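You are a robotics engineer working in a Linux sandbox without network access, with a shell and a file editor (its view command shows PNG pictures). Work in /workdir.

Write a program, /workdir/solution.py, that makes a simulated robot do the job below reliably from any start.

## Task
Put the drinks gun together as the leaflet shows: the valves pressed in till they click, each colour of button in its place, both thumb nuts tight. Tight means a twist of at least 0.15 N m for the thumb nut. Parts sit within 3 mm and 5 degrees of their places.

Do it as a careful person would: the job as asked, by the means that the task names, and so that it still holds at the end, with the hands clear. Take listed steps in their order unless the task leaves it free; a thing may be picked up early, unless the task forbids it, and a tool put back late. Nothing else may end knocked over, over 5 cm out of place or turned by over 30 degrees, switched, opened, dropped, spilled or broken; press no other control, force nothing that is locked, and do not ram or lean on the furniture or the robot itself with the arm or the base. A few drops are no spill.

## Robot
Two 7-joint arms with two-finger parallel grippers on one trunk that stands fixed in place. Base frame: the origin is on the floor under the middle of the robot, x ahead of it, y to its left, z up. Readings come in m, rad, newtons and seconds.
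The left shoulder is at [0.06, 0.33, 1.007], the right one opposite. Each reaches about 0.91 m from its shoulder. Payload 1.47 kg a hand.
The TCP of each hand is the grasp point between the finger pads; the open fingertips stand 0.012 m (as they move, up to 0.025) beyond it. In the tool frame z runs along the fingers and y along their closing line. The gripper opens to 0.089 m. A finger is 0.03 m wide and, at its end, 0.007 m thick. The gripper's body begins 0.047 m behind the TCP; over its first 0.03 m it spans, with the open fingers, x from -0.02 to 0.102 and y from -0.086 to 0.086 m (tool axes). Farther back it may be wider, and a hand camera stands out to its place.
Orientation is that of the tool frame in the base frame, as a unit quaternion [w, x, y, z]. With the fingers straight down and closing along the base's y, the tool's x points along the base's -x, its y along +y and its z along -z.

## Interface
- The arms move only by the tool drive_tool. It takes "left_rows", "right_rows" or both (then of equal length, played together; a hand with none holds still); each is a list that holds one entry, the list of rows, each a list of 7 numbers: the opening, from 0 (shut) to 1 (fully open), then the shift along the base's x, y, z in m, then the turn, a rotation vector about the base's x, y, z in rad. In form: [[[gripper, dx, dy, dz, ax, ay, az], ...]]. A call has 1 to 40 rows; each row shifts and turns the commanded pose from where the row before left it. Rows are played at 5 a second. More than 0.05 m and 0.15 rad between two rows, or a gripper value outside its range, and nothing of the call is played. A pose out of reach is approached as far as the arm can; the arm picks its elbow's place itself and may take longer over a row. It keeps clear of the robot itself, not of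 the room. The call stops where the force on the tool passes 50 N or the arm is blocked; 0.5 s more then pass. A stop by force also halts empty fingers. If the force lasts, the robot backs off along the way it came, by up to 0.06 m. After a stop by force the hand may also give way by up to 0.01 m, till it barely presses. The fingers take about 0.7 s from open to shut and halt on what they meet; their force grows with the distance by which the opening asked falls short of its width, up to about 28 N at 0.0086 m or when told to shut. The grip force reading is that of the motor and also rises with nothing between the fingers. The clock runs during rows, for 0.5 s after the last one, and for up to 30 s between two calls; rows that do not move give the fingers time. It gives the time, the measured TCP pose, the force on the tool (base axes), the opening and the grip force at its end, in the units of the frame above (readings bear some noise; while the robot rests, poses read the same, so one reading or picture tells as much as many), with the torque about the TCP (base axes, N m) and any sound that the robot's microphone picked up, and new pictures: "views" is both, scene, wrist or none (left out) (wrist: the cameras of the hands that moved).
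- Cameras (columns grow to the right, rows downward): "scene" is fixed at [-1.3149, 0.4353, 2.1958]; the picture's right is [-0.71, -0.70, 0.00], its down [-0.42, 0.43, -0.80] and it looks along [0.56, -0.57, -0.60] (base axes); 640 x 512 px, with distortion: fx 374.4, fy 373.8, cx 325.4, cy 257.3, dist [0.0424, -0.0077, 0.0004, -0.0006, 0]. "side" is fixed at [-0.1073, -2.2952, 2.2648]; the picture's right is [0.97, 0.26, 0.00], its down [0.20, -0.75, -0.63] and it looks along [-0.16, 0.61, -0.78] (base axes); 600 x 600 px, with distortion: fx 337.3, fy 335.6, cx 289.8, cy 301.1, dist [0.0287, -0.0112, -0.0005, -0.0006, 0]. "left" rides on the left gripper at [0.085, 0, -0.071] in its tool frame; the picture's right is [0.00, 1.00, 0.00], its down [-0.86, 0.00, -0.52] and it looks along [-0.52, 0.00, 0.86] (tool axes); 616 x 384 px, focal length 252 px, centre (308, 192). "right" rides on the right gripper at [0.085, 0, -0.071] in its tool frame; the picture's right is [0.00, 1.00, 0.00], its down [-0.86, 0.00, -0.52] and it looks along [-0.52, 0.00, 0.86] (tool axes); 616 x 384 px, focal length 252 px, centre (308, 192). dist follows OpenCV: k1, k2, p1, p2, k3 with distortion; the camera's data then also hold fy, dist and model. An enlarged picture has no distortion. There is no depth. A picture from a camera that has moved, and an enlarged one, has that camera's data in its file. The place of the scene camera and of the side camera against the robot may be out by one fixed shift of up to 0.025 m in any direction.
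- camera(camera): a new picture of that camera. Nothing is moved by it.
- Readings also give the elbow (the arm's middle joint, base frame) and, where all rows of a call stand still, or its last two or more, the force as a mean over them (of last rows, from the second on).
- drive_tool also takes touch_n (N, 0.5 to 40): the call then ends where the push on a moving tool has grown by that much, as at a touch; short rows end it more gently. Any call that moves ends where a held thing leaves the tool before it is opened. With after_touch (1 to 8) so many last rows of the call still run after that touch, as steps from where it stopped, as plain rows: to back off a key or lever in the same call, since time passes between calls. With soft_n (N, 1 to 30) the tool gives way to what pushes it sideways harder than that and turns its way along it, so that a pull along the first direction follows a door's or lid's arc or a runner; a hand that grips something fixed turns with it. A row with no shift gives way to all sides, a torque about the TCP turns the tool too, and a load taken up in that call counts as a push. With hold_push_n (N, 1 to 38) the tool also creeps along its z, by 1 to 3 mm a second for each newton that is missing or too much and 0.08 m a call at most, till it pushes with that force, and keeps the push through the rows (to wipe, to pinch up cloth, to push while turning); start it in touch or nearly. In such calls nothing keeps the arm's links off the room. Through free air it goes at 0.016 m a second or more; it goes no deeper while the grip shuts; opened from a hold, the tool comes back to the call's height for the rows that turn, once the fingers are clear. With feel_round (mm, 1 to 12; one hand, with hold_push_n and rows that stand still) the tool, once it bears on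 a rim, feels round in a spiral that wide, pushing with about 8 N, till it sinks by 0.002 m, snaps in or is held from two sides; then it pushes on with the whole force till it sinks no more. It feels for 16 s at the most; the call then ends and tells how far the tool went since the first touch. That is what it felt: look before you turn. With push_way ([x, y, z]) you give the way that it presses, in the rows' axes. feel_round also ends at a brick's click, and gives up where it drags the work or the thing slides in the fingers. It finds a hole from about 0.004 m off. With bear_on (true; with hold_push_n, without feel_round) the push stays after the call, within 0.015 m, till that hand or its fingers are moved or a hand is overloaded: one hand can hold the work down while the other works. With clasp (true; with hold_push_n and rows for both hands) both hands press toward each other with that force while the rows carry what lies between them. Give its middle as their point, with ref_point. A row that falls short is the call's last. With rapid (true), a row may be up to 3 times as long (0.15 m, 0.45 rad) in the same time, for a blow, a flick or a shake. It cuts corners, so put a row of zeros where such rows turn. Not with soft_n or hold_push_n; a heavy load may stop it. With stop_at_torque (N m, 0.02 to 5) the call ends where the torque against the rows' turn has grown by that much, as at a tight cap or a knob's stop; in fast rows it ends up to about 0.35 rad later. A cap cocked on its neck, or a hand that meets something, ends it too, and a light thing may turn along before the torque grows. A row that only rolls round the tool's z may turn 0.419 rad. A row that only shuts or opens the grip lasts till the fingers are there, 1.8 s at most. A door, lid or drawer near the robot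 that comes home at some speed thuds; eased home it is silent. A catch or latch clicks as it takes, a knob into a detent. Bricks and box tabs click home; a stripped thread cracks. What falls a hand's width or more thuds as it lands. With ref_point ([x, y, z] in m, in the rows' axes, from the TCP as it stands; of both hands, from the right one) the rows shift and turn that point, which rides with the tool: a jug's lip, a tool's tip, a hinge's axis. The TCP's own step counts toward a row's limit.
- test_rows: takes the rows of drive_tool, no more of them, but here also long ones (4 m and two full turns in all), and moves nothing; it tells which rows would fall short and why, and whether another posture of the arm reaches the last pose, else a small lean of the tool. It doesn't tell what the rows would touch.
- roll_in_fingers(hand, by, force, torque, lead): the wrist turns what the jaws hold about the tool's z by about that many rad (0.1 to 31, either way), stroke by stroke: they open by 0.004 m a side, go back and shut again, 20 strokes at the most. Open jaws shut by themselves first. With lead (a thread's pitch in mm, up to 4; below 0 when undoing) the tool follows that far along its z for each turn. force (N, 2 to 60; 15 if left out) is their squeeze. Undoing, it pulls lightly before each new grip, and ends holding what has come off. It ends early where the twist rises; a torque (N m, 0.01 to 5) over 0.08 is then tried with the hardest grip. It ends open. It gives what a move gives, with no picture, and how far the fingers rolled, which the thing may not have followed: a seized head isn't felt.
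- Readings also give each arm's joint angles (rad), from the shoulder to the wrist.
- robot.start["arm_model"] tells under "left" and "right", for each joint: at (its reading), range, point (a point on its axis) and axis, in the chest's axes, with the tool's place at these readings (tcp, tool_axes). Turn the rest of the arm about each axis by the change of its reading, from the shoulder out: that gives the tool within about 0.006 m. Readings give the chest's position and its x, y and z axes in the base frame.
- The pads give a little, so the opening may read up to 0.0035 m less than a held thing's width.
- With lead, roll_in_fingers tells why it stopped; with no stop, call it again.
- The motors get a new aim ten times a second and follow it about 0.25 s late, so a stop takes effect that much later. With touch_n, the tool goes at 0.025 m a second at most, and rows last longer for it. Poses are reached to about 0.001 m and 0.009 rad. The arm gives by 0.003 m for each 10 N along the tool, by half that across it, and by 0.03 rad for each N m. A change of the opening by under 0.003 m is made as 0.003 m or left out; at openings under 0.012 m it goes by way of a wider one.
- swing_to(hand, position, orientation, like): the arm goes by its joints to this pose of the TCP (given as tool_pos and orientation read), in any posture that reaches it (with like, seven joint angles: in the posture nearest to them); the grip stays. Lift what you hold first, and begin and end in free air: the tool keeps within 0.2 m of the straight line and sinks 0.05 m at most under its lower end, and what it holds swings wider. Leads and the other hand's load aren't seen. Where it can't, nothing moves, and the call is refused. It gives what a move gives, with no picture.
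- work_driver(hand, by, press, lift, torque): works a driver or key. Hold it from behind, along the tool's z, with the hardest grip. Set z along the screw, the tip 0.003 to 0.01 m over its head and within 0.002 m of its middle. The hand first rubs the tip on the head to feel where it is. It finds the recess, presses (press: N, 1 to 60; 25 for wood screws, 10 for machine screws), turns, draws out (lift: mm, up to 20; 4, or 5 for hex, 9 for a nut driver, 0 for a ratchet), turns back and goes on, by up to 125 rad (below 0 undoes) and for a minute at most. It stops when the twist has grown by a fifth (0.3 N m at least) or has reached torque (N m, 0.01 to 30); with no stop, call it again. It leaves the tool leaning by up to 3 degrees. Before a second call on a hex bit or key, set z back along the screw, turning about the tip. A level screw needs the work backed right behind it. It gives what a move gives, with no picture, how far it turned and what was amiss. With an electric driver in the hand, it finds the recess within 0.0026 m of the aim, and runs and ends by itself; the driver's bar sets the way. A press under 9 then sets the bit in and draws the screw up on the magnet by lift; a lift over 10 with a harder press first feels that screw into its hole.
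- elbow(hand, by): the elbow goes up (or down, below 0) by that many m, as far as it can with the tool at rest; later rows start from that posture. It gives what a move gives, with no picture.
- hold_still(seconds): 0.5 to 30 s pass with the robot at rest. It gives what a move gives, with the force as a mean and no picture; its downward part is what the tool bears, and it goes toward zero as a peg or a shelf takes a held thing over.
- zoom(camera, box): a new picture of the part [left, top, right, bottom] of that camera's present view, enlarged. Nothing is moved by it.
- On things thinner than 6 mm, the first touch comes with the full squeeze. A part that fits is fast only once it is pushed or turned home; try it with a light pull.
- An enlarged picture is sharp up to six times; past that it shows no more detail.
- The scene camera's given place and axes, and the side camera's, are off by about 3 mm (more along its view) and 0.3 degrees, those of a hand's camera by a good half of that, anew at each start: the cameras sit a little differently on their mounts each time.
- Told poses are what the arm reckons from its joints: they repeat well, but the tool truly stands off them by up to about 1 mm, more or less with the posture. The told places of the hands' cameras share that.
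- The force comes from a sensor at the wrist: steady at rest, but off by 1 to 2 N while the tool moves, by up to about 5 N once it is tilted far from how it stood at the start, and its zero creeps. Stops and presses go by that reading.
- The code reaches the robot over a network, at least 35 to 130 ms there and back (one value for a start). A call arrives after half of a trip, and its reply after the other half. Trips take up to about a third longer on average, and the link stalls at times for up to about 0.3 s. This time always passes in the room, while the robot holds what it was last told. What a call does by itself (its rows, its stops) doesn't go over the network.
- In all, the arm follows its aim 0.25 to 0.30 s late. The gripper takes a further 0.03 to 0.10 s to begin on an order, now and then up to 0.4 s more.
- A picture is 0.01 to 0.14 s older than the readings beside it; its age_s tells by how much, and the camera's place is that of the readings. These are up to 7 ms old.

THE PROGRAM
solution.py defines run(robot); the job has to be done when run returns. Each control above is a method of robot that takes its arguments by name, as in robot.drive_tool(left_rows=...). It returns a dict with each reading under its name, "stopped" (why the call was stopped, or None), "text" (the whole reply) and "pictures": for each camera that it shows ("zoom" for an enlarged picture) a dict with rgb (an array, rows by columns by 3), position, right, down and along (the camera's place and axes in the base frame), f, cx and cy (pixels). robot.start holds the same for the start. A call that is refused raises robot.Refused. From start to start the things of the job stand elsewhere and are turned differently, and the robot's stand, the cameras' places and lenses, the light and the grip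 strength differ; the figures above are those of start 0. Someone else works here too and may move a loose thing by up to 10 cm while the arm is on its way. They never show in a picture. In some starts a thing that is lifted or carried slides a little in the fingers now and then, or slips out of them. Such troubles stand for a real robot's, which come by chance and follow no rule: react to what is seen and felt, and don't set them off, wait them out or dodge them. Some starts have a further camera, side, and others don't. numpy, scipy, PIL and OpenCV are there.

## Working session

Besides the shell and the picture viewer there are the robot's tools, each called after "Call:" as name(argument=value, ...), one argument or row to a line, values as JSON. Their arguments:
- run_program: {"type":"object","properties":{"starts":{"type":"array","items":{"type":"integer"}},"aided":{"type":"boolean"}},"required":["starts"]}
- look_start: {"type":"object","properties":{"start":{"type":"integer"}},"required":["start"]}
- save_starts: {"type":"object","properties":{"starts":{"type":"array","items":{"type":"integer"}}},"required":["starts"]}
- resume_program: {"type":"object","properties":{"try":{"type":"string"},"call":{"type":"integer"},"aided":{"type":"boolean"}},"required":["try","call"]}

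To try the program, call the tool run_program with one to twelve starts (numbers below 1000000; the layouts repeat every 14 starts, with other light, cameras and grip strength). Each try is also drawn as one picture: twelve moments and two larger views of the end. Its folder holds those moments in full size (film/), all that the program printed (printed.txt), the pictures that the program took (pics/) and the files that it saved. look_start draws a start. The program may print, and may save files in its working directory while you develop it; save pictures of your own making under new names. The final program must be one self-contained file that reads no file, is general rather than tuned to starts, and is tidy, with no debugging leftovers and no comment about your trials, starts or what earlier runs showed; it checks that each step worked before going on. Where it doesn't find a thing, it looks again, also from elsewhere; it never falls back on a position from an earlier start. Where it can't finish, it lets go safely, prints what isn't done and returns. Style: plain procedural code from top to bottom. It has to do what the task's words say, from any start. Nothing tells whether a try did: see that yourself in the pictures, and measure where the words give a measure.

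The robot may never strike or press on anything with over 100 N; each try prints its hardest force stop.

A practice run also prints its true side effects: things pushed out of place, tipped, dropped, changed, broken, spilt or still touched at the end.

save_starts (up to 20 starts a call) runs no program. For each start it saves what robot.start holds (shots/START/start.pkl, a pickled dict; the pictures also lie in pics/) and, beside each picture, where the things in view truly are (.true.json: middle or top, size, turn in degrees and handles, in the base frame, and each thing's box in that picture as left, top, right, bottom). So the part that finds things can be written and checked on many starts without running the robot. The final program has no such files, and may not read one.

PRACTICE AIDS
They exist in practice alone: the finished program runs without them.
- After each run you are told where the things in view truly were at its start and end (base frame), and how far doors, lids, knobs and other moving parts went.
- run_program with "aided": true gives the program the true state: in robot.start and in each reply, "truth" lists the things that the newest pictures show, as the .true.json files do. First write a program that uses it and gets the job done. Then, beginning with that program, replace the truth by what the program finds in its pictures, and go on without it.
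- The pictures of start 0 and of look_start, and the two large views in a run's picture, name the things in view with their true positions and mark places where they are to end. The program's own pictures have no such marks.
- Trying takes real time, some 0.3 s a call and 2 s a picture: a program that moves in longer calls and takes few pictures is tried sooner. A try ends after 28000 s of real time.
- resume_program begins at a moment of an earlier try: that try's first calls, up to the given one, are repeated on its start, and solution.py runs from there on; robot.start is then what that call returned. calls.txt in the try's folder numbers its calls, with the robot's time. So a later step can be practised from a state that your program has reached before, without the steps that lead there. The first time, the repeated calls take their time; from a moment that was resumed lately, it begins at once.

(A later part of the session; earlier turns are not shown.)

```bash
cd /workdir && md5sum solution.py final_v2.py && ls && wc -l src/*.py && cat src/g_stray.py
```

```text
eb71ba5036d7fe449326cb942ebc4534  solution.py
eb71ba5036d7fe449326cb942ebc4534  final_v2.py
L
P
S
build.py
data
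dev.py
devhooks.py
ed.py
final_v1.py
final_v2.py
geo.py
lib0.py
mont.py
pics
runs
shots
show.py
solution.py
src
src_old
src_v1
src_v2
src_v3
src_v4
src_v5a
src_v5b
src_v6
start0
t1.py
t10.py
t11.py
t12.py
t13.py
t14.py
t15.py
t16.py
t17.py
t18.py
t19.py
t2.py
t20.py
t21.py
t22.py
t23.py
t24.py
t25.py
t26.py
t27.py
t28.py
t29.py
t3.py
t30.py
t31.py
t32.py
t4.py
t5.py
t6.py
t7.py
t8.py
t9.py
x1.py
x10.py
x11.py
x12.py
x13.py
x14.py
x15.py
x16.py
x17.py
x18.py
x19.py
x2.py
x20.py
x3.py
x4.py
x5.py
x6.py
x7.py
x8.py
x9.py
xlib.py
  134 src/a_head.py
  122 src/b_vis.py
  324 src/c_models.py
  175 src/d_motion.py
  222 src/e_plan.py
  169 src/f_search.py
  196 src/g_handle.py
  148 src/g_stray.py
  269 src/g_tip.py
  277 src/h_job.py
 2036 total


# ---------------------------------------------------------------- parts that have fallen or been moved

def colour_spots(pic, before, name):
    """Points, each with a score, where the colour of a round part shows that no known part explains."""
    alike, blur = likeness(pic, name), 4.5 * MM * pic["f"] / (pic["eye"][2] - table_height())
    score = alike * (0.4 + 0.6 * (1 if pic is before else novelty(pic, before)))
    for kind, place, axes in known_parts():
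        if kind in ("button", "nut") or name in ("valve", "white button"):
            outline = np.int32(project(pic, place + 1.15 * part_points(kind) @ axes.T).clip(-9999, 9999))
            score *= cv2.fillConvexPoly(np.ones(score.shape), cv2.convexHull(outline), 0.5 * (kind in PLATES))
    score = cv2.GaussianBlur(score, (0, 0), blur) - 0.7 * cv2.GaussianBlur(alike, (0, 0), 3 * blur)
    rows, columns = np.nonzero((score == maximum_filter(score, 21)) & (score > 0.06))
    blocks, spots = obstacles(), []
    for value, *pixel in sorted(zip(score[rows, columns], columns, rows), reverse=True)[:8]:
        ray = np.linspace(on_level(pic, pixel, table_height() + 0.12), on_level(pic, pixel, table_height()), 120)
        clear = gaps(ray, blocks).min(axis=1)
        landing = np.argmax(clear < MM)
        spots += [(value, ray[max(landing - 6, 0)], 0.0), (0.5 * value, ray[np.argmax(clear < 6 * MM)], 0.0)]
    return spots


def suspects(name, views):
    """Points, the likeliest first, where a missing part may be, each with a guess at its yaw."""
    if name in PLATES:
        spots = [spot for pic, _ in views for height in (0.015, 0.045, 0.09)
                 for spot in hole_patterns(pic, table_height() + height, PLATES[name]["hole"])]
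    else:
        spots = [spot for pic, before in views for spot in colour_spots(pic, before, name)]
    chosen = []
    for _, point, yaw in sorted(spots, key=lambda spot: -spot[0]):
        if in_kit_area(point, 0.1) and all(np.linalg.norm(point - other) > 0.018 for other, _ in chosen):
            chosen.append((point, yaw))
    return chosen


def two_looks(point, span):
    """Two pictures of what lies at a point, from places well apart that have a clear sight of it."""
    ball, blocks = point + 8 * MM * np.vstack([np.eye(3), -np.eye(3)[:2]]), obstacles()

    def drawback(spot):
        sight = sight_lines(ball, spot + 0.19 * UP, 0.15, 3 * MM)[:, 2:]
        return np.mean(gaps(sight, blocks).min(axis=(1, 2)) < 0) + np.linalg.norm(spot - point)

    spots = [point + state["gun"][1] @ [x, y, 0] for x in (-0.05, 0.01, 0.06)
             for y in (-0.2, -0.13, -0.06, 0.0, 0.06, 0.13, 0.2)]
    pics, eyes = [], []
    for spot in sorted(spots, key=drawback):
        if all(np.linalg.norm(spot - other) > 0.1 for other in eyes):
            try:
                pic = look(look_down(spot, 0.19, yaw_of(state["gun"][1])), point, span)
            except Trouble:
                continue
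            if not pics or np.linalg.norm(pic["eye"] - pics[0]["eye"]) > 0.07:
                pics.append(pic)
                eyes.append(spot)
            if len(pics) == 2:
                return pics
    raise Trouble("a place can't be seen from two sides")


def tipped(yaw, tilt):
    """The axes of a round part whose top has fallen by tilt toward yaw."""
    return about_z(yaw) @ turn([0, tilt, 0])


def fit_stray(pics, name, point, yaw):
    """Fit a part in any attitude near a point to two pictures. Gives its pose and how well it fits."""
    ray = unit(point - pics[0]["eye"])
    side = unit(np.cross(ray, pics[1]["eye"] - point))
    if name in PLATES:
        attitudes = [about_z(yaw + askew) @ turn([roll, pitch, 0]) for askew in (-0.08, -0.04, 0, 0.04, 0.08)
                     for roll in (-0.6, -0.35, 0, 0.35, 0.6) for pitch in (-0.6, -0.35, 0, 0.35, 0.6)]
        stages = (1, (10, 10, 0), 0, 2.5, 12), (2, (3, 3, 27), 0, 2.5, 5), (2, (2, 2, 4), 0.2, 2.5, 2)
    else:
        attitudes = [tipped(2 * np.pi * share / count, np.radians(tilt)) for tilt, count in
                     ((0, 1), (35, 10), (68, 20), (92, 24), (115, 20), (145, 10), (180, 1)) for share in range(count)]
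        stages = (1, (15, 15, 0), 0, 1.3, 20), (2, (2, 2, 18), 0, 1.3, 6), (2, (1, 1, 2.5), 0.2, 1.2, 1)
    fits = [((point - middle_of(kind_of(name), 0, axes), axes), 0.0) for axes in attitudes]
    for count, reaches, lean, step, kept in (*stages, (2, (0.6, 0.6, 1.2), 0.04, 0.8, 1)):
        slides = [slide(way, reach * MM) for way, reach in zip((side, np.cross(ray, side), ray), reaches) if reach]
        leans, refined = (lean, lean, 0.15 * lean * (name in PLATES)), []
        for start, _ in fits:
            freedoms = slides + [spin(axis, limit) for axis, limit in zip(start[1].T, leans) if limit]
            refined.append(match_part(pics[:count], name, start, freedoms, step=step * MM, polished=int(lean > 0)))
        fits = sorted(refined, key=lambda fit: -fit[1])[:kept]
    return fits[0]


def settled(kind, place, axes):
    """A measured pose, made level if it nearly is and put down on what is right under it."""
    middle = middle_of(kind, place, axes)
    if abs(axes[2, 2]) > np.cos(0.04 if kind in PLATES else 0.12):
        axes = Rotation.align_vectors([UP * np.sign(axes[2, 2])], [axes[:, 2]])[0].as_matrix() @ axes
    place = middle - middle_of(kind, 0, axes)
    points, blocks = place + part_points(kind) @ axes.T, obstacles()
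    heights = points[:, 2:] - blocks[:, -1]
    over = (gaps(points * [1, 1, 0], solid(blocks) - [0, 0, 0, 0, 0, 0, 1, 0]) < -MM) & (heights > -4 * MM)
    gap = heights[over & (blocks[:, -1] < middle[2])].min(initial=1.0)
    return place - UP * gap * (gap < 4 * MM), axes


def locate(name, point, yaw):
    """Look closely whether a part that is not known yet rests near a point. Gives it, or None."""
    kind = kind_of(name)
    pics = two_looks(point, 0.17 if kind in PLATES else 0.08)
    patterns = hole_patterns(pics[0], point[2], PLATES[kind]["hole"]) if kind in PLATES else []
    point, yaw = next((spot for score, *spot in patterns if score > 0.35 and np.linalg.norm(spot[0] - point) < 0.045),
                      (point, yaw))
    fitted, support = fit_stray(pics, name, point, yaw)
    place, axes = settled(kind, *fitted)
    gap = gaps(fitted[0] + part_points(kind) @ fitted[1].T, obstacles()).min()
    middle = middle_of(kind, place, axes)
    known = any(other[0] == kind and np.linalg.norm(middle_of(*other) - middle) < 8 * MM for other in known_parts())
    log("locate", name, point / MM, middle_of(kind, *fitted) / MM, axes[:, 2], support, "gap", gap / MM, known)  #DEV
    if support < (0.5 if kind in PLATES else 0.38) or known or (kind == "button" and in_rack(middle)):
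        return None
    if kind in STACKS and axes[2, 2] > 0.999:
        axes = about_z(label_yaw(pics[0], place, yaw_of(state["gun"][1])) if kind == "button" else 0)
    rests = -3.6 * MM < gap < 5 * MM or (kind in STACKS and axes[2, 2] > 0.95)
    sure = rests and support > (0.62 if kind in PLATES else 0.42)
    return {"kind": kind, "name": name, "pose": (place, axes), "support": support, "sure": sure}


def still_there(part, pics):
    fits = [match_part([pic], part["name"], part["pose"], level_slides(2.5 * MM), step=0.8 * MM, polished=1)
            for pic in pics]
    log("  still", part["name"], np.array([support for _, support in fits]))  #DEV
    return any(support > 0.45 for _, support in fits)


def take_stock():
    """Look the table over again: keep the parts that are where they were, and search for the others."""
    views, doubtful = look_over(USUAL_VIEWS), []
    state["loose"] = [part for part in state["loose"] if still_there(part, [pic for pic, _ in views])]
    for further in (False, True):
        names = [name for name in dict.fromkeys(state["wanted"]) if missing(name)]
        if names and further:
            views = look_over(FURTHER_VIEWS)
        for name in names:
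            for point, yaw in suspects(name, views)[:8]:
                part = locate(name, point, yaw) if missing(name) else None
                if part:
                    (state["loose"] if part["sure"] else doubtful).append(part)
    for part in sorted(doubtful, key=lambda part: -part["support"]):
        if missing(part["name"]):
            state["loose"].append(part)
```

```bash
cd /workdir && cat src/e_plan.py && cat x19.py && cat build.py
```

```text
# ---------------------------------------------------------------- room and reach

def hand_points(opening):
    """Points on the hand's outline, in the tool frame."""
    tip, points = fingertip(opening), []
    outline = [(x, 0.0) for x in np.arange(-15, 16, 3.0)]
    outline += [(way * (15 + 2 * (back > 40)), back) for way in (-1, 1) for back in np.arange(3, 88, 4.0)]
    for x, back in outline:
        thickness = np.interp(back, [0, 6, 30, 45, 55, 76, 90], [7.5, 12, 16, 34, 45, 45, 35])
        points += [(x * MM, side * (opening / 2 + out * MM), tip - back * MM)
                   for side in (1, -1) for out in (0, thickness / 2, thickness)]
    points += [(x, y, z) for x in np.linspace(-0.02, 0.102, 9) for y in (-0.035, 0, 0.035) for z in (-0.047, -0.1)]
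    points += [(x, y, z) for x, z in ((22 * MM, -0.033), (-22 * MM, -0.033), (-0.056, -0.08), (-0.056, -0.098))
               for y in (-0.018, 0, 0.018)]
    rings = [circle(0, 0, z, radius, 16)[:, :3] for radius, z in ((0.04, -0.085), (0.05, -0.13), (0.052, -0.19))]
    return np.vstack([points] + rings)


def pad_points(opening):
    """Points on the edges of the two pads, in the tool frame."""
    points = hand_points(opening)
    return points[(np.abs(points[:, 1]) < opening / 2 + 0.1 * MM) & (points[:, 2] > -0.01)]


def load_points():
    """Points on the held part's outline, in the tool frame."""
    place, axes = state["held"]["in_hand"]
    return place + part_points(state["held"]["kind"]) @ axes.T


def block(place, yaw, half, top, radius=0.0, bottom=0.0):
    """An obstacle: a level box with its upright edges rounded by radius."""
    return [place[0], place[1], yaw, half[0], half[1], radius, bottom, top]


def part_blocks(kind, place, axes):
    """A part in any pose as a few blocks."""
    if kind in PLATES:
        pieces = 1 if axes[2, 2] > 0.999 else 6
        half = np.append(PLATE_HALF / [pieces, pieces / 2 if pieces > 1 else 1], part_height(kind) / 2)
        spans = [np.arange(h - whole, whole, 2 * h) for h, whole in zip(half, PLATE_HALF)]
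        middles = itertools.product(*spans, half[2:])
        extent = np.abs(about_z(-yaw_of(axes)) @ axes) @ half
        return [block(middle, yaw_of(axes), extent, middle[2] + extent[2], 0, middle[2] - extent[2])
                for middle in place + np.array(list(middles)) @ axes.T]
    axis, blocks = axes[:, 2], []
    lean, rise = np.hypot(*axis[:2]), abs(axis[2])
    for radius, bottom, top in STACKS[kind]:
        middle, half = place + axis * (bottom + top) / 2, (top - bottom) / 2
        extent = half * rise + radius * lean
        blocks.append(block(middle, np.arctan2(axis[1], axis[0]), (half * lean, radius * (1 - rise)),
                            middle[2] + extent, radius * rise, middle[2] - extent))
    return blocks


def obstacles(without=None):
    """The table with all that is known to stand on it, but for one loose part."""
    if state["gun"] is None:
        return np.array([block((0, 0), 0, (9, 9), USUAL_TABLE_HEIGHT + 0.12)])
    (_, _, level), axes = state["gun"]
    blocks = [block((0, 0), 0, (9, 9), table_height())] + sum(state["fixtures"].values(), [])
    blocks += [block(on_gun([x, y, 0]), yaw_of(axes), half, level + top, 0, level + bottom)
               for x, y, *half, top, bottom in GUN_BLOCKS]
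    blocks += [block(stud, 0, (0, 0), level + STUD_HEIGHT, 3 * MM, level) for stud in on_gun(STUDS)]
    for kind, seat in state["built"]:
        blocks += part_blocks(kind, on_gun(seat), axes)
    for part in state["loose"]:
        if part is not without:
            blocks += part_blocks(part["kind"], *part["pose"])
    return np.array(blocks)


def solid(blocks):
    """The same blocks with no space under them, as they are met from above."""
    return blocks * [1, 1, 1, 1, 1, 1, 0, 1]


def surroundings():
    """What stands round the kit is not mapped, so the hands had better stay high there."""
    return np.array([block(on_gun([x, y, 0]), yaw_of(state["gun"][1]), (0.3, 0.3), table_height() + 0.08)
                     for x, y in ((0.1, 0.57), (0.1, -0.57), (0.4, 0))])


def gaps(points, blocks):
    """How far each point is from each block; below zero inside it."""
    x, y, yaw, half_x, half_y, radius, bottom, top = blocks.T
    dx, dy = points[..., :1] - x, points[..., 1:2] - y
    along = np.abs(dx * np.cos(yaw) + dy * np.sin(yaw)) - half_x
    across = np.abs(dy * np.cos(yaw) - dx * np.sin(yaw)) - half_y
    beside = np.hypot(along.clip(0), across.clip(0)) + np.maximum(along, across).clip(None, 0) - radius
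    above = np.maximum(points[..., 2:] - top, bottom - points[..., 2:])
    return np.hypot(beside.clip(0), above.clip(0)) + np.maximum(beside, above).clip(None, 0)


def room(points, target, blocks):
    """The least gap between the blocks and points that ride with the tool."""
    return gaps(target[0] + points @ target[1].T, blocks).min()


def bearing(hand, place):
    offset = place - state["shoulder"][hand]
    return np.arctan2(offset[1], offset[0])


def reach_cost(hand, target):
    """How awkward a pose is for an arm: stretched, folded or twisted. Infinite if out of reach."""
    wrist = target[0] - 0.247 * target[1][:, 2] - state["shoulder"][hand]
    along = wrist @ target[1][:, 2]
    distance = np.hypot(along, np.sqrt(wrist @ wrist - along ** 2) - 0.076)
    twist = wrap(yaw_of(target[1]) - bearing(hand, target[0]))
    most = 2.5 - 1.5 * np.hypot(*target[1][:2, 2])
    if not 0.13 < distance < 0.637 or abs(twist) > most:
        return np.inf
    return max(0, (distance - 0.61) / 0.02, (0.2 - distance) / 0.03) ** 2 + 1.8 * (twist / most) ** 2


def crowding(points, target, blocks):
    """The cost of a pose that is tight for room, off the mapped area or has failed before; infinite if blocked."""
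    placed = target[0] + points @ target[1].T
    gap = gaps(placed, blocks).min()
    if gap < 0.5 * MM:
        return np.inf
    sideways = gaps(placed, blocks + [0, 0, 0, 0, 0, 0, 0, -MM]).min()
    outside = np.clip(-gaps(placed, surroundings()).min() / (3 * MM), 0, 8)
    failed = sum(np.linalg.norm(target[0] - place) < 0.008 and np.linalg.norm(target[1] - axes) < 0.25
                 for place, axes in state["mishaps"])
    return max(0, 2.5 - gap / (2 * MM)) ** 2 + 12 * max(0, 2 - sideways / MM) + outside + 15 * failed


def pose_cost(hand, target, points, blocks):
    """How awkward it is to come straight down to a pose; infinite if it can't be done."""
    cost = max(reach_cost(hand, target), reach_cost(hand, raised(target, 0.05)))
    return cost + crowding(points, target, solid(blocks)) if np.isfinite(cost) else cost


def reachable(hand, poses):
    reply = call("test_rows", **{f"{hand}_rows": [rows_through(hand, poses, 0.2, 0.6)]})
    return "every row is in reach" in reply["text"]


def between(a, b, share):
    return a[0] + share * (b[0] - a[0]), turn(share * Rotation.from_matrix(b[1] @ a[1].T).as_rotvec()) @ a[1]


def steps_along(path):
    return (between(a, b, share) for a, b in zip(path, path[1:]) for share in
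            np.linspace(0, 1, 3 + int(np.linalg.norm(b[0] - a[0]) / 0.012 + np.linalg.norm(b[1] - a[1]) / 0.2)))


def swing(hand, target):
    """Go by the joints to a pose, with the elbow up and the wrist in the middle of its range."""
    like = EASY_POSTURE.copy()
    like[0] = bearing(hand, target[0]) * state["arm_model"][hand]["axis"][0][2]
    call("swing_to", hand=hand, position=[float(v) for v in target[0]], like=[float(v) for v in like],
         orientation=[float(v) for v in np.roll(Rotation.from_matrix(target[1]).as_quat(), 1)])
    state["aim"][hand] = pose(hand)


def cramped(hand):
    """Whether the arm has wound a joint, other than the elbow, up to its end."""
    (low, high), angles = np.array(state["arm_model"][hand]["range"]).T, reading(hand, "joint angles")
    return np.delete(np.minimum(angles - low, high - angles), 3).min() < 0.08


def travel(hand, goal):
    """Go to a pose by the lowest simple path on which the hand and its load clear everything.

    If the arm can't follow it, or ends up cramped, it swings there from above in an easy posture.
    """
    start, blocks, held = state["aim"][hand], obstacles(), state["held"]
    if state["gun"] is not None:
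        blocks = np.vstack([blocks, surroundings()])
    points = hand_points(state["jaws"][hand])
    if held:
        points = np.vstack([hand_points(held["width"]), load_points()])
    needed = min(18 * MM, 0.9 * room(points, start, blocks), 0.9 * room(points, goal, blocks))

    def via(share, level):
        place, axes = between(start, goal, share)
        return np.append(place[:2], level), axes

    low = max(start[0][2], goal[0][2])
    high = max(low, blocks[:, -1].max() + 0.085)
    paths = [[goal]] + [[via(share, low), goal] for share in (0.7, 0.4, 0.0)]
    paths += [[via(a, level), via(b, level), goal] for level in (low, (low + high) / 2, high)
              for a, b in ((0.3, 0.7), (0.0, 0.7), (0.3, 1.0), (0.0, 1.0))]
    for path in paths:
        if all(room(points, step, blocks) >= needed for step in steps_along([start] + path)):
            break
    pace = 0.03 if held else 0.04
    if reachable(hand, path):
        if go(hand, *path, pace=pace, settle=2):
            raise Trouble(f"the {hand} hand met something on its way")
        if not cramped(hand) and np.linalg.norm(pose(hand)[0] - goal[0]) < 8 * MM:
            return
    over = via(1.0, high + 0.04)
    go(hand, raised(pose(hand), over[0][2] - pose(hand)[0][2]), pace=pace)
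    try:
        swing(hand, over)
    except Trouble:
        if not reachable(hand, [over, goal]):
            raise
        move(hand, over, pace=pace)
    move(hand, goal, pace=pace, settle=2)


def park(hand):
    """Take a hand up and back beside the trunk."""
    state["jaws"][hand] = FULL_OPENING
    shoulder, (place, axes) = state["shoulder"][hand], state["aim"][hand]
    if place[2] < shoulder[2] - 0.05:
        go(hand, (np.append(place[:2], shoulder[2] - 0.05), axes))
    swing(hand, (shoulder + [0.3, 0.15 * shoulder[1], 0.03], leaning(0, 0.5)))


def use(hand):
    """One hand works at a time; the other one waits out of its way."""
    if state["working"] not in (None, hand):
        park(state["working"])
    state["working"] = hand


def run(robot):
    class P:
        start = _pk.load(open('/workdir/shots/61/start.pkl', 'rb'))
    old = _pk.load(open('/workdir/runs/033_start47/cp_b12.pkl', 'rb'))[1]
    begin(P); state['robot'] = robot; state['reading'] = robot.start
    for h in HANDS: state['aim'][h] = pose(h)
    for k in ('gun', 'built', 'fixtures', 'wanted'): state[k] = old[k]
    state['loose'] = [p for p in old['loose'] if p['name'] != 'blue button']
    log(state['wanted'], [p['name'] for p in state['loose']])
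    state['working'] = 'right'
    inspect_gun('right', yaw_of(state['gun'][1]))
    try:
        install('blue button', [BORES[5]])
    except Trouble as t:
        print('stopped', t)
    stand_clear()
import sys, glob
src=''.join(open(f).read() for f in sorted(glob.glob('src/*.py')))
if sys.argv[1]=='final':
    src=''.join(l for l in src.splitlines(True) if '#DEV' not in l)
else:
    src+=open('devhooks.py').read()
    if sys.argv[1]!='dev': src+=''.join(open(a).read() for a in sys.argv[1:])
open('solution.py','w').write(src)
compile(src,'solution.py','exec')
```

```bash
cd /workdir && cat src/a_head.py src/f_search.py src/h_job.py devhooks.py
```

```text
"""Put the drinks gun together: valves, retainer plate, buttons, face plate, thumb nuts.

The hands work leaning forward with the camera on the upper side, so that it looks
straight down. Every part is measured just before it is taken, again in the fingers,
and once more in its place. Lengths are in metres, angles in radians.
"""
import contextlib
import itertools

import cv2
import numpy as np
from scipy.ndimage import maximum_filter
from scipy.spatial.transform import Rotation

MM = 0.001
UP = np.array([0.0, 0.0, 1.0])
HANDS = ("left", "right")

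# The hand and its camera, in the tool frame.
FULL_OPENING = 0.0887
CAMERA_PLACE = np.array([0.085, 0.0, -0.071])
CAMERA_AXES = np.array([[0.0, 1.0, 0.0], [-0.8563, 0.0, -0.5164], [-0.5164, 0.0, 0.8563]])
JOINT_STIFFNESS = np.array([1150.0, 1150, 770, 770, 770, 615, 615])
TOOL_GIVE = np.array([0.15, 0.15, 0.3]) * MM
EASY_POSTURE = np.array([0.0, -0.3, 0.0, 2.1, 0.0, 1.0, 0.0])

# The kit. Round parts are stacks of (radius, bottom, top). The gun's frame has its origin in
# the middle of its top face, x from the handle to the far stud and y to the left.
USUAL_TABLE_HEIGHT = 0.73
GUN_HEIGHT = 73.5 * MM
GUN_BLOCKS = np.array([  # middle x and y, half length and width, top, bottom
    [0, 0, 63, 28, 0, -25], [-118, 0, 56, 17, -2, -28], [-191, 0, 17, 11, -4, -26], [22, 0, 12, 12, -25, -58],
    [58, 0, 10, 35, -14, -74], [-54, 0, 14, 35, -14, -74], [-150, 0, 7, 18, -28, -74], [-47, 0, 118, 41, -69, -74],
    *[[x, y, 4, 4, -66, -74] for x in (0, -110) for y in (-32, 32)]]) * MM
HANDLE_TOP = np.array([-110.0, 0, -2]) * MM
STACKS = {"valve": np.array([[7.0, 0, 16], [5.0, 16, 31]]) * MM,
          "button": np.array([[9.5, 0, 1.5], [8.0, 1.5, 17]]) * MM,
          "nut": np.array([[6.7, 0, 11], [11.5, 11, 22]]) * MM}
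RINGS = {"valve": np.array([[6.0, 0], [7, 5], [7, 11]]) * MM,  # further circles that show: radius, height
         "button": np.array([[5.7, 0]]) * MM, "nut": np.array([[3.3, 0]]) * MM}
PLATES = {"retainer": {"thickness": 5 * MM, "hole": 5.9 * MM, "feet": 0.0},
          "face plate": {"thickness": 10 * MM, "hole": 9.0 * MM, "feet": 5 * MM}}
PLATE_HALF = np.array([62.0, 27.0]) * MM
REST_HEIGHT = 12 * MM
REST_BLOCKS = np.array([[38, 5, 39, 12], [-38, 5, 39, 12], [0, 38, 5, 4]]) * MM  # middle x, half length and width, top
VALVE_IN_RACK = 4 * MM
BORES = np.array([[x, y, 0.0] for x in (25, 0, -25) for y in (12.5, -12.5)]) * MM
LEAFLET_COLOURS = ("red", "yellow", "green", "orange", "white", "blue")
PART_COLOURS = {"valve": ("white",), "button": LEAFLET_COLOURS, "nut": ("yellow", "orange")}
TINTS = {  # hue and its spread, least and most saturation, brightness in the shade; all against the table's grey
    "valve": (46, 20, 0.08, 0.25, 0.8), "nut": (40, 14, 0.6, 1, 0.25),
    "red button": (350, 20, 0.4, 1, 0.25), "yellow button": (53, 21, 0.5, 1, 0.4),
    "green button": (128, 52, 0.35, 1, 0.2), "orange button": (21, 11, 0.6, 1, 0.4),
    "white button": (0, 180, 0, 0.12, 1.4), "blue button": (235, 50, 0.4, 1, 0.2)}
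STUDS = np.array([[51.0, 0, 0], [-51.0, 0, 0]]) * MM
STUD_HEIGHT = 25 * MM
SEAT_HEIGHTS = {"valve": -15.5 * MM, "retainer": 0.0, "button": 7 * MM, "face plate": 5 * MM, "nut": 15.5 * MM}

# How each part is held: how high over its foot the pads' lowest corners lie and how far behind
# its middle, its width there, and the openings for taking it and for letting it go.
GRIPS = {kind: dict(zip(("height", "behind", "width", "take", "release"), np.array(values) * MM))
         for kind, values in {"valve": (18.5, 2, 10, 24, 14), "button": (8, 1, 16, 29, 20),
                              "nut": (12, 1, 23, 36, 29), "retainer": (-3, 4, 54, 62, 60),
                              "face plate": (-2, 4, 54, 62, 60)}.items()}

# How each part goes in, as heights over its seat: where it first meets the gun, how far down the fingers
# take it, where it is well in and where it will do on a second go; then the pushes (N) that it may need.
ENTRIES = {kind: dict(zip(("rim", "deepest", "well in", "will do"), np.array(heights) * MM), pushes=pushes)
           for kind, heights, pushes in (("valve", (15.5, 6, 8.5, 12.5), (8, 13, 17, 20)),
                                         ("retainer", (25, 4, 11, 11), (2, 3, 4)),
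                                         ("button", (8.5, 2, 5, 5), (4, 7, 12)),
                                         ("face plate", (20, 2, 11, 11), (3, 4, 4, 5, 6)),
                                         ("nut", (9.5, 4, 7.5, 7.5), (3,)))}
NUT_STROKE = 0.8
TILTS = (-0.35, -0.2, 0.0, 0.25, 0.5, 0.75, 0.95, 1.1, 1.2)

# Where the cameras look the table over: x and y of the place under the camera, its height, and the
# y and the span of the picture's middle. The last two of the usual views look under the gun.
USUAL_VIEWS = ((-0.015, -0.125, 0.3, -0.125, 0.27), (-0.195, -0.125, 0.3, -0.125, 0.27), (-0.03, -0.18, 0.19, 0, 0.17),
               (-0.03, 0.18, 0.19, 0, 0.17), (-0.195, 0.125, 0.3, 0.125, 0.27), (-0.015, 0.125, 0.3, 0.125, 0.27))
FURTHER_VIEWS = ((0.06, 0.25, 0.3, 0.25, 0.3), (-0.14, 0.25, 0.3, 0.25, 0.3), (-0.2, 0, 0.25, 0, 0.3),
                 (0.08, 0, 0.3, 0, 0.3), (0.06, -0.25, 0.3, -0.25, 0.3), (-0.14, -0.25, 0.3, -0.25, 0.3))

state = {}


class Trouble(Exception):
    """A step did not work out; the caller looks again and tries anew."""


# ---------------------------------------------------------------- geometry

def turn(vector):
    return Rotation.from_rotvec(vector).as_matrix()


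def about_z(angle):
    return turn(UP * angle)


def heading(yaw):
    return np.array([np.cos(yaw), np.sin(yaw), 0.0])


def yaw_of(axes):
    return np.arctan2(axes[1, 0], axes[0, 0])


def wrap(angle, period=2 * np.pi):
    return (angle + period / 2) % period - period / 2


def unit(vectors):
    return vectors / np.linalg.norm(vectors, axis=-1, keepdims=True)


def raised(pose, height):
    return pose[0] + height * UP, pose[1]


def on_gun(points):
    """Points of the gun's frame in the base frame."""
    return state["gun"][0] + np.asarray(points) @ state["gun"][1].T


def table_height():
    return state["gun"][0][2] - GUN_HEIGHT


def leaning(yaw, tilt, roll=0.0):
    """Tool axes: fingers down, their tips swung forward along yaw by tilt, the camera on top."""
    z = np.sin(tilt) * heading(yaw) - np.cos(tilt) * UP
    x = np.cos(tilt) * heading(yaw) + np.sin(tilt) * UP
    return turn(roll * heading(yaw)) @ np.column_stack([x, np.cross(z, x), z])


# ---------------------------------------------------------------- looking round

def look_down(point, height, yaw, hand=None):
    """Bring a camera with open fingers over a point, so that it looks straight down. Gives the hand."""
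    options = []
    for candidate, back, swivel, higher in itertools.product([hand] if hand else HANDS, (0.05, 0.09, 0.14),
                                                             (0, 0.4, -0.4), (0, 0.04, 0.08)):
        axes = leaning(yaw + swivel, 0.54 + (back - 0.05) / height)
        target = point - back * heading(yaw + swivel) + (height + higher) * UP - axes @ CAMERA_PLACE, axes
        cost = 30 * back + 5 * abs(swivel) + 15 * higher + 3 * (candidate != state["working"])
        cost += reach_cost(candidate, target)
        if np.isfinite(cost) and (state["gun"] is None or room(hand_points(FULL_OPENING), target, obstacles()) > 0.015):
            options.append((cost, candidate, target))
    for _, hand, target in sorted(options, key=lambda option: option[0])[:16:3]:
        use(hand)
        state["jaws"][hand] = FULL_OPENING
        try:
            travel(hand, target)
        except Trouble:
            continue
        if hand not in state["calibrated"]:
            calibrate_camera(hand)
        return hand
    raise Trouble("a place to look at is out of reach")


def gun_at(place, yaw):
    """Take a near look at a hole pattern. Gives the gun's pose if that is what it is."""
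    yaw = wrap(yaw - np.arctan2(place[1], place[0]), np.pi) + np.arctan2(place[1], place[0])
    hand = look_down(place, 0.22, yaw)
    pic = look(hand, place, 0.22)
    model = in_view(pic, moved(work_model(), place, about_z(yaw)))
    shift, rotation, support = fit_edges([(pic, model)], place, [slide(axis, 9 * MM) for axis in np.eye(3)]
                                         + [spin(UP, 0.05)], step=1.2 * MM)
    place, axes = place + shift, rotation @ about_z(yaw)
    ends = [np.median(colours_at(pic, disc(place + way * 0.085 * axes[:, 0], 0.01))) for way in (-1, 1)]
    log("gun_at", place / MM, np.degrees(yaw_of(axes)), support, np.array(ends))  #DEV
    if support < 0.55 or min(ends) > 0.8:
        return None
    return place, axes @ about_z(np.pi * np.argmin(ends))


def find_gun():
    """Search the space before the robot for the gun's six bores, first where the hands point."""
    middle = pose("left")[0] + pose("right")[0]
    ahead = np.arctan2(middle[1], middle[0])
    for hand in HANDS:
        park(hand)
    for swivel, distance in itertools.product((0, 0.5, -0.5, 1.0, -1.0), (0.68, 0.5)):
        point = distance * heading(ahead + swivel) + (USUAL_TABLE_HEIGHT + GUN_HEIGHT) * UP
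        pic = look(look_down(point, 0.27, ahead + swivel))
        patterns = hole_patterns(pic, point[2], 7.8 * MM)
        log("patterns", [(round(s, 2), np.round(p, 3)) for s, p, _ in patterns])  #DEV
        for _, place, yaw in [pattern for pattern in patterns if pattern[0] > 0.4][:2]:
            state["gun"] = gun_at(place, yaw)
            if state["gun"] is not None:
                return
    raise Trouble("the gun was not found")


def feel_handle(hand):
    """Touch the gun's handle with the shut fingertips. Gives how much higher it is felt than it was thought."""
    target = corner_pose(on_gun(HANDLE_TOP), yaw_of(state["gun"][1]), 0.66, 0.0)
    state["jaws"][hand] = 0.0
    travel(hand, raised(target, 0.06))
    move(hand, raised(target, 9 * MM), settle=1)
    touched = feel_down(hand, 18 * MM)
    error = pose(hand)[0][2] - target[0][2] - 0.4 * MM
    state["zeroed"][hand] = reading(hand, "joint angles")[0]
    log("gun height", hand, state["gun"][0][2] / MM, error / MM, state["sag"][hand] / MM)  #DEV
    lift(hand, 0.05, pace=0.025)
    if not touched or error > 7 * MM:
        raise Trouble("the gun's handle is not where it was seen")
    return error


def swung_round(hand):
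    """Whether an arm is due to be zeroed: the heights that it reads shift a little when its shoulder swings round."""
    return hand not in state["zeroed"] or abs(wrap(reading(hand, "joint angles")[0] - state["zeroed"][hand])) > 1.3


def inspect_gun(hand, yaw):
    """Measure the gun's place anew, for it has some play in its stand. Gives the picture."""
    place, axes = state["gun"]
    look_down(place + 0.025 * heading(yaw), 0.19, yaw, hand)
    if swung_round(hand):
        with contextlib.suppress(Trouble):
            error = feel_handle(hand)
            state["sag"][hand], state["aim"][hand] = state["sag"][hand] + error, raised(state["aim"][hand], -error)
        look_down(place + 0.025 * heading(yaw), 0.19, yaw, hand)
        state["zeroed"][hand] = reading(hand, "joint angles")[0]
    pic = look(hand, place, 0.15)
    freedoms = level_slides(4 * MM) + [spin(UP, 0.02)] * all(kind == "valve" for kind, _ in state["built"])
    shift, rotation, support = fit_edges([(pic, in_view(pic, moved(work_model(), place, axes)))], place, freedoms)
    log("gun", shift / MM, yaw_of(rotation), support, (place + shift) / MM)  #DEV
    if support > 0.4:
        state["gun"], state["seen_from"] = (place + shift, rotation @ axes), (hand, yaw)
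    return pic


def come_to(hand, goal, opening, yaw):
    """Travel with the empty hand, and once more by way of the gun if the arm turns out due to be zeroed."""
    state["jaws"][hand] = opening
    travel(hand, goal)
    if swung_round(hand):
        with contextlib.suppress(Trouble):
            inspect_gun(hand, yaw)
        state["jaws"][hand] = opening
        travel(hand, goal)


def look_over(views):
    """Pictures of the table from some viewpoints, each with the first one that was taken from there."""
    pairs = []
    for view in views:
        x, y, height, aim, span = view
        first = state["first_views"].get(view, {})
        try:
            hand = look_down(on_gun([x, y, -GUN_HEIGHT]), height, yaw_of(state["gun"][1]), first.get("hand"))
        except Trouble:
            continue
        pic = look(hand, on_gun([x, aim, -GUN_HEIGHT]), span)
        pairs.append((pic, state["first_views"].setdefault(view, pic)))
    return pairs


def known_parts():
    """The kind and pose of each part that is known to be loose or built in."""
    return ([(part["kind"], *part["pose"]) for part in state["loose"]]
            + [(kind, on_gun(seat), state["gun"][1]) for kind, seat in state["built"]])


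def missing(name):
    return state["wanted"].count(name) > sum(part["name"] == name for part in state["loose"])


def in_rack(point):
    return "rack" in state["fixtures"] and gaps(point[None], np.array(state["fixtures"]["rack"])).min() < 0


def note_laid_out(part):
    """Add a part of the kit as it is laid out to the loose ones, with the rest that it lies on."""
    kind, (place, axes), fixtures = part["kind"], part["pose"], state["fixtures"]
    state["fixtures"] = {}
    taken = gaps(place[None], solid(obstacles()[1:])).min() < 4 * MM
    state["fixtures"] = fixtures
    if taken or not missing(part["name"]) or (in_rack(place) and kind != "valve"):
        return
    if kind in PLATES:
        place[2] = table_height() + REST_HEIGHT
        fixtures[kind] = [block(place + axes @ [x, 0, 0], yaw_of(axes), half, table_height() + top)
                          for x, *half, top in REST_BLOCKS]
    elif "rack" in fixtures and not in_rack(place):
        place[2] = table_height()
    state["loose"].append(part)


def survey_kit():
    """Find the parts as they are laid out on both sides of the gun."""
    pics = [pic for pic, _ in look_over(USUAL_VIEWS) if pic["eye"][2] > table_height() + 0.28]
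    racks = [rack for pic in pics for rack in racks_in(pic)]
    if racks:
        state["fixtures"]["rack"] = [max(racks, key=lambda rack: rack[3] * rack[4])]
    found = [part for pic in pics for part in plates_in(pic) + round_parts_in(pic)]
    for part in sorted(found, key=lambda part: (part["kind"] not in PLATES, -part["support"])):
        note_laid_out(part)
    log("loose", *[f"{p['name'][:6]}{np.round(p['pose'][0] / MM)}{p['support']:.2f}" for p in state["loose"]])  #DEV


# ---------------------------------------------------------------- the job

def feel_top(hand, point, yaw, tilt, above, opening=0.0):
    """Touch a level top near point with the fingertips. Gives the pose for point and the height over it."""
    target = corner_pose(point, yaw, tilt, opening)
    state["jaws"][hand] = opening
    move(hand, raised(target, above + 6 * MM), settle=2)
    settle_at(hand, raised(target, above))
    touched = feel_down(hand, above + 7 * MM)
    height = pose(hand)[0][2] - target[0][2] - 0.4 * MM
    log("top", touched, (pose(hand)[0] - target[0]) / MM)  #DEV
    if not touched or height < -4.5 * MM:
        raise Trouble("it is not in its place")
    return target, height


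def press_home(plan, left):
    """Press a valve that stands in its bore with the shut fingers till it clicks."""
    hand, top = plan["hand"], on_gun(plan["seat"]) + part_height("valve") * UP
    lift(hand, 0.02)
    for _ in range(3):
        target, _ = feel_top(hand, top, plan["yaw"], plan["tilt"], left + 4 * MM)
        clicked = any("snap" in str(bear_down(hand, push).get("heard")) for push in (14, 21, 27, 33, 38, 43))
        bear_down(hand, 3)
        height = pose(hand)[0][2] - target[0][2]
        log("pressed", clicked, height / MM)  #DEV
        move(hand, raised(target, 0.03), pace=0.012)
        if height < (4 if clicked else 2.5) * MM:
            return
    raise Trouble("it did not click home")


def pat_down(plan, left):
    """Feel with the fingertips on its long edges whether a plate lies on its seat, and work it down if not."""
    hand, (kind, seat) = plan["hand"], state["built"][-1]
    lift(hand, 0.03)
    for push in (4, 7, 10, 14, 0):
        target, left = feel_top(hand, on_gun(seat) + part_height(kind) * UP, plan["yaw"], plan["tilt"],
                                left + 4 * MM, opening=0.046)
        if left < 1.5 * MM or not push:
            break
        bear_down(hand, push)
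        wiggle(hand)
    move(hand, raised(target, 0.04), pace=0.012)
    if left > 2.8 * MM:
        raise Trouble("it does not lie flat on its seat")


def round_the_stud(stud, start, angle):
    angles = np.linspace(0, angle, int(np.ceil(abs(angle) / 0.11)) + 1)[1:]
    return [(stud + about_z(a) @ (start[0] - stud), about_z(a) @ start[1]) for a in angles]


def start_thread(plan):
    """Turn the nut on its stud under a light push till a light pull no longer lifts it."""
    hand, stud, start = plan["hand"], held_pose(plan["hand"])[0], pose(plan["hand"])
    for _ in range(9):
        preload = give(hand)[:3, :3] @ (-2.5 * UP)
        stroke = [start] + round_the_stud(stud, start, -NUT_STROKE)
        if go(hand, *[(place + preload, axes) for place, axes in stroke], stop_at_torque=0.25):
            return
        end = stroke[-1]
        go(hand, (end[0] - preload, end[1]), settle=3)
        pull = force(hand)[2]
        log("pull", pull, (pose(hand)[0] - end[0]) / MM)  #DEV
        go(hand, end)
        if pull < -1.2:
            return
        held = state["held"]
        release(hand)
        move(hand, *round_the_stud(stud, end, NUT_STROKE), settle=1)
        set_jaws(hand, 0.0)
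        state["held"] = held
        if not holding(hand):
            raise Trouble("the nut fell off its stud")
    raise Trouble("the nut did not take the thread")


def tighten(plan):
    """Spin a started nut down by stroking its rim with the pads, then turn it tight in a grip.

    It is tight once three strokes in a row meet the twist asked. Each is then played to its end
    with the pads slipping, because a hand that was stopped swings back a little.
    """
    hand, tilt, first = plan["hand"], plan["tilt"], plan["yaw"]
    yaw, foot, opening = first - NUT_STROKE / 2, on_gun(plan["seat"]), GRIPS["nut"]["release"]

    def beside(ahead, left):
        return grip_pose("nut", foot + about_z(yaw) @ [ahead * MM, left * MM, 0], yaw, tilt)

    def spin_down(cycles):
        move(hand, beside(0, 0), pace=0.01)
        strokes = [beside(*corner) for corner in ((-9, -7), (0, -7), (9, -7), (9, 7), (0, 7), (-9, 7))]
        go(hand, beside(-9, 0), *strokes * cycles, beside(-9, 0), beside(0, 0))

    def thread_left():
        move(hand, raised(beside(0, 0), 0.022))
        _, height = feel_top(hand, foot + part_height("nut") * UP, yaw, tilt, 8 * MM, opening=0.012)
        move(hand, raised(beside(0, 0), 0.022))
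        set_jaws(hand, opening)
        return height

    def twist(least):
        start = grip_pose("nut", foot, first, tilt)
        move(hand, start, pace=0.01, settle=1)
        if set_jaws(hand, 0.0) < 0.018:
            raise Trouble("the nut is not on its stud")
        stroke = round_the_stud(foot, start, -NUT_STROKE)
        resisted = "torque" in (go(hand, *stroke, stop_at_torque=least) or "")
        log("stroke", least, resisted, yaw_of(pose(hand)[1]) - first)  #DEV
        if resisted:
            go(hand, stroke[-1])
        set_jaws(hand, opening)
        return resisted

    spin_down(27)
    for again, least in enumerate((0.22, 0.22, 0.22, 0.2, 0.2, 0.18, 0.16)):
        tight = twist(least) and twist(least) and twist(least)
        left = thread_left()
        if tight and left < (2.2 + 0.25 * again) * MM:
            return
        spin_down(int(np.clip(4 + left / (0.25 * MM), 4, 24)))
    raise Trouble("the nut did not come tight")


def check_seated(name, plan):
    """Look at the gun from above: a button or a plate has to show on its seat."""
    kind, seat = state["built"][-1]
    pic = inspect_gun(plan["hand"], plan["yaw"])
    if kind not in ("valve", "nut"):
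        place = on_gun(seat)
        (found, _), support = match_part([pic], name, (place, state["gun"][1]), level_slides(4 * MM), step=0.8 * MM)
        log("seated", name, (found - place) / MM, support)  #DEV
        if support < 0.28 or np.linalg.norm(found - place) > 2.8 * MM:
            raise Trouble("it does not sit in its place")


def loose_part(name):
    """The loose part of this name to take next: one that has strayed, else the nearest."""
    parts = [part for part in state["loose"] if part["name"] == name]
    if not parts:
        raise Trouble("it is nowhere to be seen")
    shoulder = state["shoulder"][state["working"]]
    return min(parts, key=lambda part: np.linalg.norm(part["pose"][0] - shoulder) - ("sure" in part))


def fetch(part, seats):
    """Take a part, after setting it right if it can't be taken well as it lies. Gives the plan for it."""
    for _ in range(8):
        plan = best_plan(part, seats)
        bother = plan["pick_cost"] if plan else np.inf
        grips = best_grips(part) if part["kind"] in STACKS and bother > 14 else []
        least = min([bother - 8] + [grip["cost"] for grip in grips])
        sweep = best_sweep(part) if least > 22 else None
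        if sweep and sweep["cost"] < least:
            part = sweep_out(part, sweep)
        elif grips and grips[0]["cost"] + 8 < bother:
            part = set_right(part, grips)
        elif plan:
            log("PLAN", part["name"], plan["hand"], "cost", plan["cost"], bother, plan["style"], "yaws", yaw_of(plan["pick"][1]), plan["yaw"])  #DEV
            hand, yaw = state["seen_from"] or (None, 0.0)
            if hand != plan["hand"] or (part["kind"] in PLATES and abs(wrap(yaw - plan["yaw"])) > 0.3):
                inspect_gun(plan["hand"], plan["yaw"])
            take(part, plan)
            return plan
        else:
            break
    raise Trouble("no hand has the room and the reach to take it and put it in")


def sits_on(part, seat):
    offset, upright = part["pose"][0] - on_gun(seat), part["pose"][1][2, 2] > 0.99
    return upright and np.hypot(*offset[:2]) < 3.5 * MM and offset[2] < ENTRIES[part["kind"]]["rim"]


def return_to(part, plan):
    """Come back to a part that already sits on its seat, and grip it if it is a nut. Gives its height over the seat."""
    hand, kind = plan["hand"], part["kind"]
    inspect_gun(hand, plan["yaw"])
    left = part["pose"][0][2] - on_gun(plan["seat"])[2]
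    part["pose"] = on_gun(plan["seat"]) + left * UP, part["pose"][1]
    target = grip_pose(kind, part["pose"][0], plan["yaw"], plan["tilt"])
    state["jaws"][hand] = GRIPS[kind]["release"]
    travel(hand, raised(target, 0.04))
    state["loose"] = [other for other in state["loose"] if other is not part]
    if kind == "nut":
        grasp(hand, part, [raised(target, 0.04), target], GRIPS[kind]["width"])
    return left + 2 * MM


def install(name, places):
    """Fetch a part and fit it at a free one of these places; after trouble, look round and try again.

    If the trouble lasts, a part that has strayed is searched for anew, for it may have been mistaken.
    """
    kind, count, plan = kind_of(name), len(state["built"]), None
    seats = [place + SEAT_HEIGHTS[kind] * UP for place in places]
    seats = [seat for seat in seats if not any(np.allclose(seat, taken) for _, taken in state["built"])]
    for attempt in range(9):
        try:
            if attempt:
                back_off()
            if attempt and attempt % 3 == 0:
                state["loose"] = [part for part in state["loose"] if part["name"] != name or "sure" not in part]
            if plan and kind == "button" and missing(name):
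                state["loose"].append({"kind": kind, "name": name, "pose": (on_gun(plan["seat"]), state["gun"][1])})
            if attempt or missing(name):
                take_stock()
                snapshot()  #DEV
            part = loose_part(name)
            if plan and sits_on(part, plan["seat"]):
                left = return_to(part, plan)
            else:
                plan = fetch(part, seats)
                left = insert(plan)
            if kind == "nut":
                start_thread(plan)
            if state["held"]:
                release(plan["hand"])
            state["built"].append((kind, plan["seat"]))
            if kind == "valve":
                press_home(plan, left)
            elif kind in PLATES:
                pat_down(plan, left)
            elif kind == "nut":
                tighten(plan)
            else:
                lift(plan["hand"], 0.03)
            check_seated(name, plan)
            state["wanted"].remove(name)
            checkpoint(f"b{count + 1}")  #DEV
            return
        except Trouble as trouble:
            print(f"{name}: {trouble}")
            log("TROUBLE", name, trouble)  #DEV
            del state["built"][count:]
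            state["seen_from"] = None
    raise Trouble(f"the {name} could not be fitted")


def stand_clear():
    """Leave the working hand empty and away from the work."""
    hand = state["working"]
    if hand is None:
        return
    with contextlib.suppress(Trouble):
        if state["gun"] is not None and state["wanted"]:
            back_off()
    with contextlib.suppress(Trouble):
        if holding(hand):
            feel_down(hand, pose(hand)[0][2] - table_height(), touch=4.0, pace=4 * MM)
            release(hand)
            lift(hand, 0.045)
    with contextlib.suppress(Trouble):
        if not holding(hand):
            park(hand)


def run(robot):
    steps = [("valve", [bore]) for bore in BORES] + [("retainer", [np.zeros(3)])]
    steps += [(f"{colour} button", [bore]) for colour, bore in zip(LEAFLET_COLOURS, BORES)]
    steps += [("face plate", [np.zeros(3)]), ("nut", STUDS), ("nut", STUDS)]
    begin(robot)
    state["wanted"] = [name for name, _ in steps]
    try:
        find_gun()
        state["gun"] = raised(state["gun"], feel_handle(state["working"]))
        survey_kit()
        checkpoint("b0")  #DEV
        for name, places in steps:
            install(name, places)
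        print("The drinks gun is put together.")
    except Trouble as trouble:
        print(f"Stopped: {trouble}. Not done: {', '.join(state['wanted'])}.")
    stand_clear()

# ---- dev hooks
import pickle as _pk, re as _re, time as _time
np.set_printoptions(precision=2, suppress=True, linewidth=200)
_N = [0]; _T = [None]; _LOG = open('log.txt', 'w')
def log(*a):
    print(f"[{_N[0]}]", *[round(float(x), 3) if isinstance(x, (float, np.floating)) else x for x in a], file=_LOG, flush=True)
def trace(control, arguments, reply):
    _N[0] += 1
    if 'truth' in reply: _T[0] = reply['truth']
    if control in ('zoom', 'camera'): return
    hands = [h for h in HANDS if h + '_rows' in arguments or arguments.get('hand') == h] or (list(HANDS) if control == 'hold_still' else [])
    extra = [l for l in reply['text'].split('\n') if not _re.match(r'(clock|left_|right_|chest|(left|right) joints allow)', l)]
    opts = {k: v for k, v in arguments.items() if not k.endswith('_rows') and k not in ('hand','like','position','orientation')}
    extra = [l for l in extra if not l.startswith('stops so far')]
    newkeys = [k for k in reply if not _re.match(r'(clock|left|right|chest|text|stopped|pictures|truth|stops|heard)', k)]
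    if newkeys: extra.append(str({k: reply[k] for k in newkeys}))
    if control == 'test_rows':
        log('  test', extra); return
    for h in hands:
        log(' ', control[:5], h[0], len(arguments.get(h + '_rows', [[]])[0]), opts or '', 't', reply['clock'], np.array(reply[h + '_tool_pos']) * 1000, 'F', reply.get(h + '_mean force', reply[h + '_contact_force']), 'M', reply[h + '_moment'], 'w', round(reply[h + '_opening'] * 1000, 1), reply[h + '_gripper_force'], 'j', np.array(reply[h + '_joint angles']), _re.sub(r'; the commanded pose now.*got','',' | '.join(extra)).replace('the force on the tool changed by as much as was asked','touch'))
def keep(pic):
    d = {k: v for k, v in pic.items() if k != 'rgb'}
    d['png'] = cv2.imencode('.png', pic['rgb'].astype(np.uint8))[1]
    d['state'] = {k: v for k, v in state.items() if k not in ('robot', 'reading', 'first_views')}
    pic['n'] = d['n'] = _N[0]; d['truth'] = _T[0]
    _pk.dump(d, open(f'p{_N[0]:04d}.pkl', 'wb'))

def checkpoint(name):
    log('CHECKPOINT', name)
    _pk.dump((_N[0], {k: v for k, v in state.items() if k != 'robot' and (k != 'first_views' or name == 'b0')}), open(f'cp_{name}.pkl', 'wb'))
def restore(robot, run, name):
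    n, d = _pk.load(open(f'/workdir/runs/{run}/cp_{name}.pkl', 'rb')); _N[0] = n
    state.update(d); state['robot'] = robot
    state['first_views'] = _pk.load(open(f'/workdir/runs/{run}/cp_b0.pkl', 'rb'))[1]['first_views']
E3 = np.eye(3)
def restore_at(robot, run, name, n, **jaws):
    restore(robot, run, name); _N[0] = n; state['reading'] = robot.start
    for h in HANDS: state['aim'][h] = pose(h)
    state['jaws'].update(jaws)
def snapshot():
    r = state['robot'].camera(camera='side' if 'side' in state['robot'].start['pictures'] else 'scene'); _N[0] += 1
    if 'truth' in r:
        log('TRUTH', *[f"{t['name'][:6]}{t['centre']}t{t['tilt']}y{t['yaw']}" for t in r['truth']])
```

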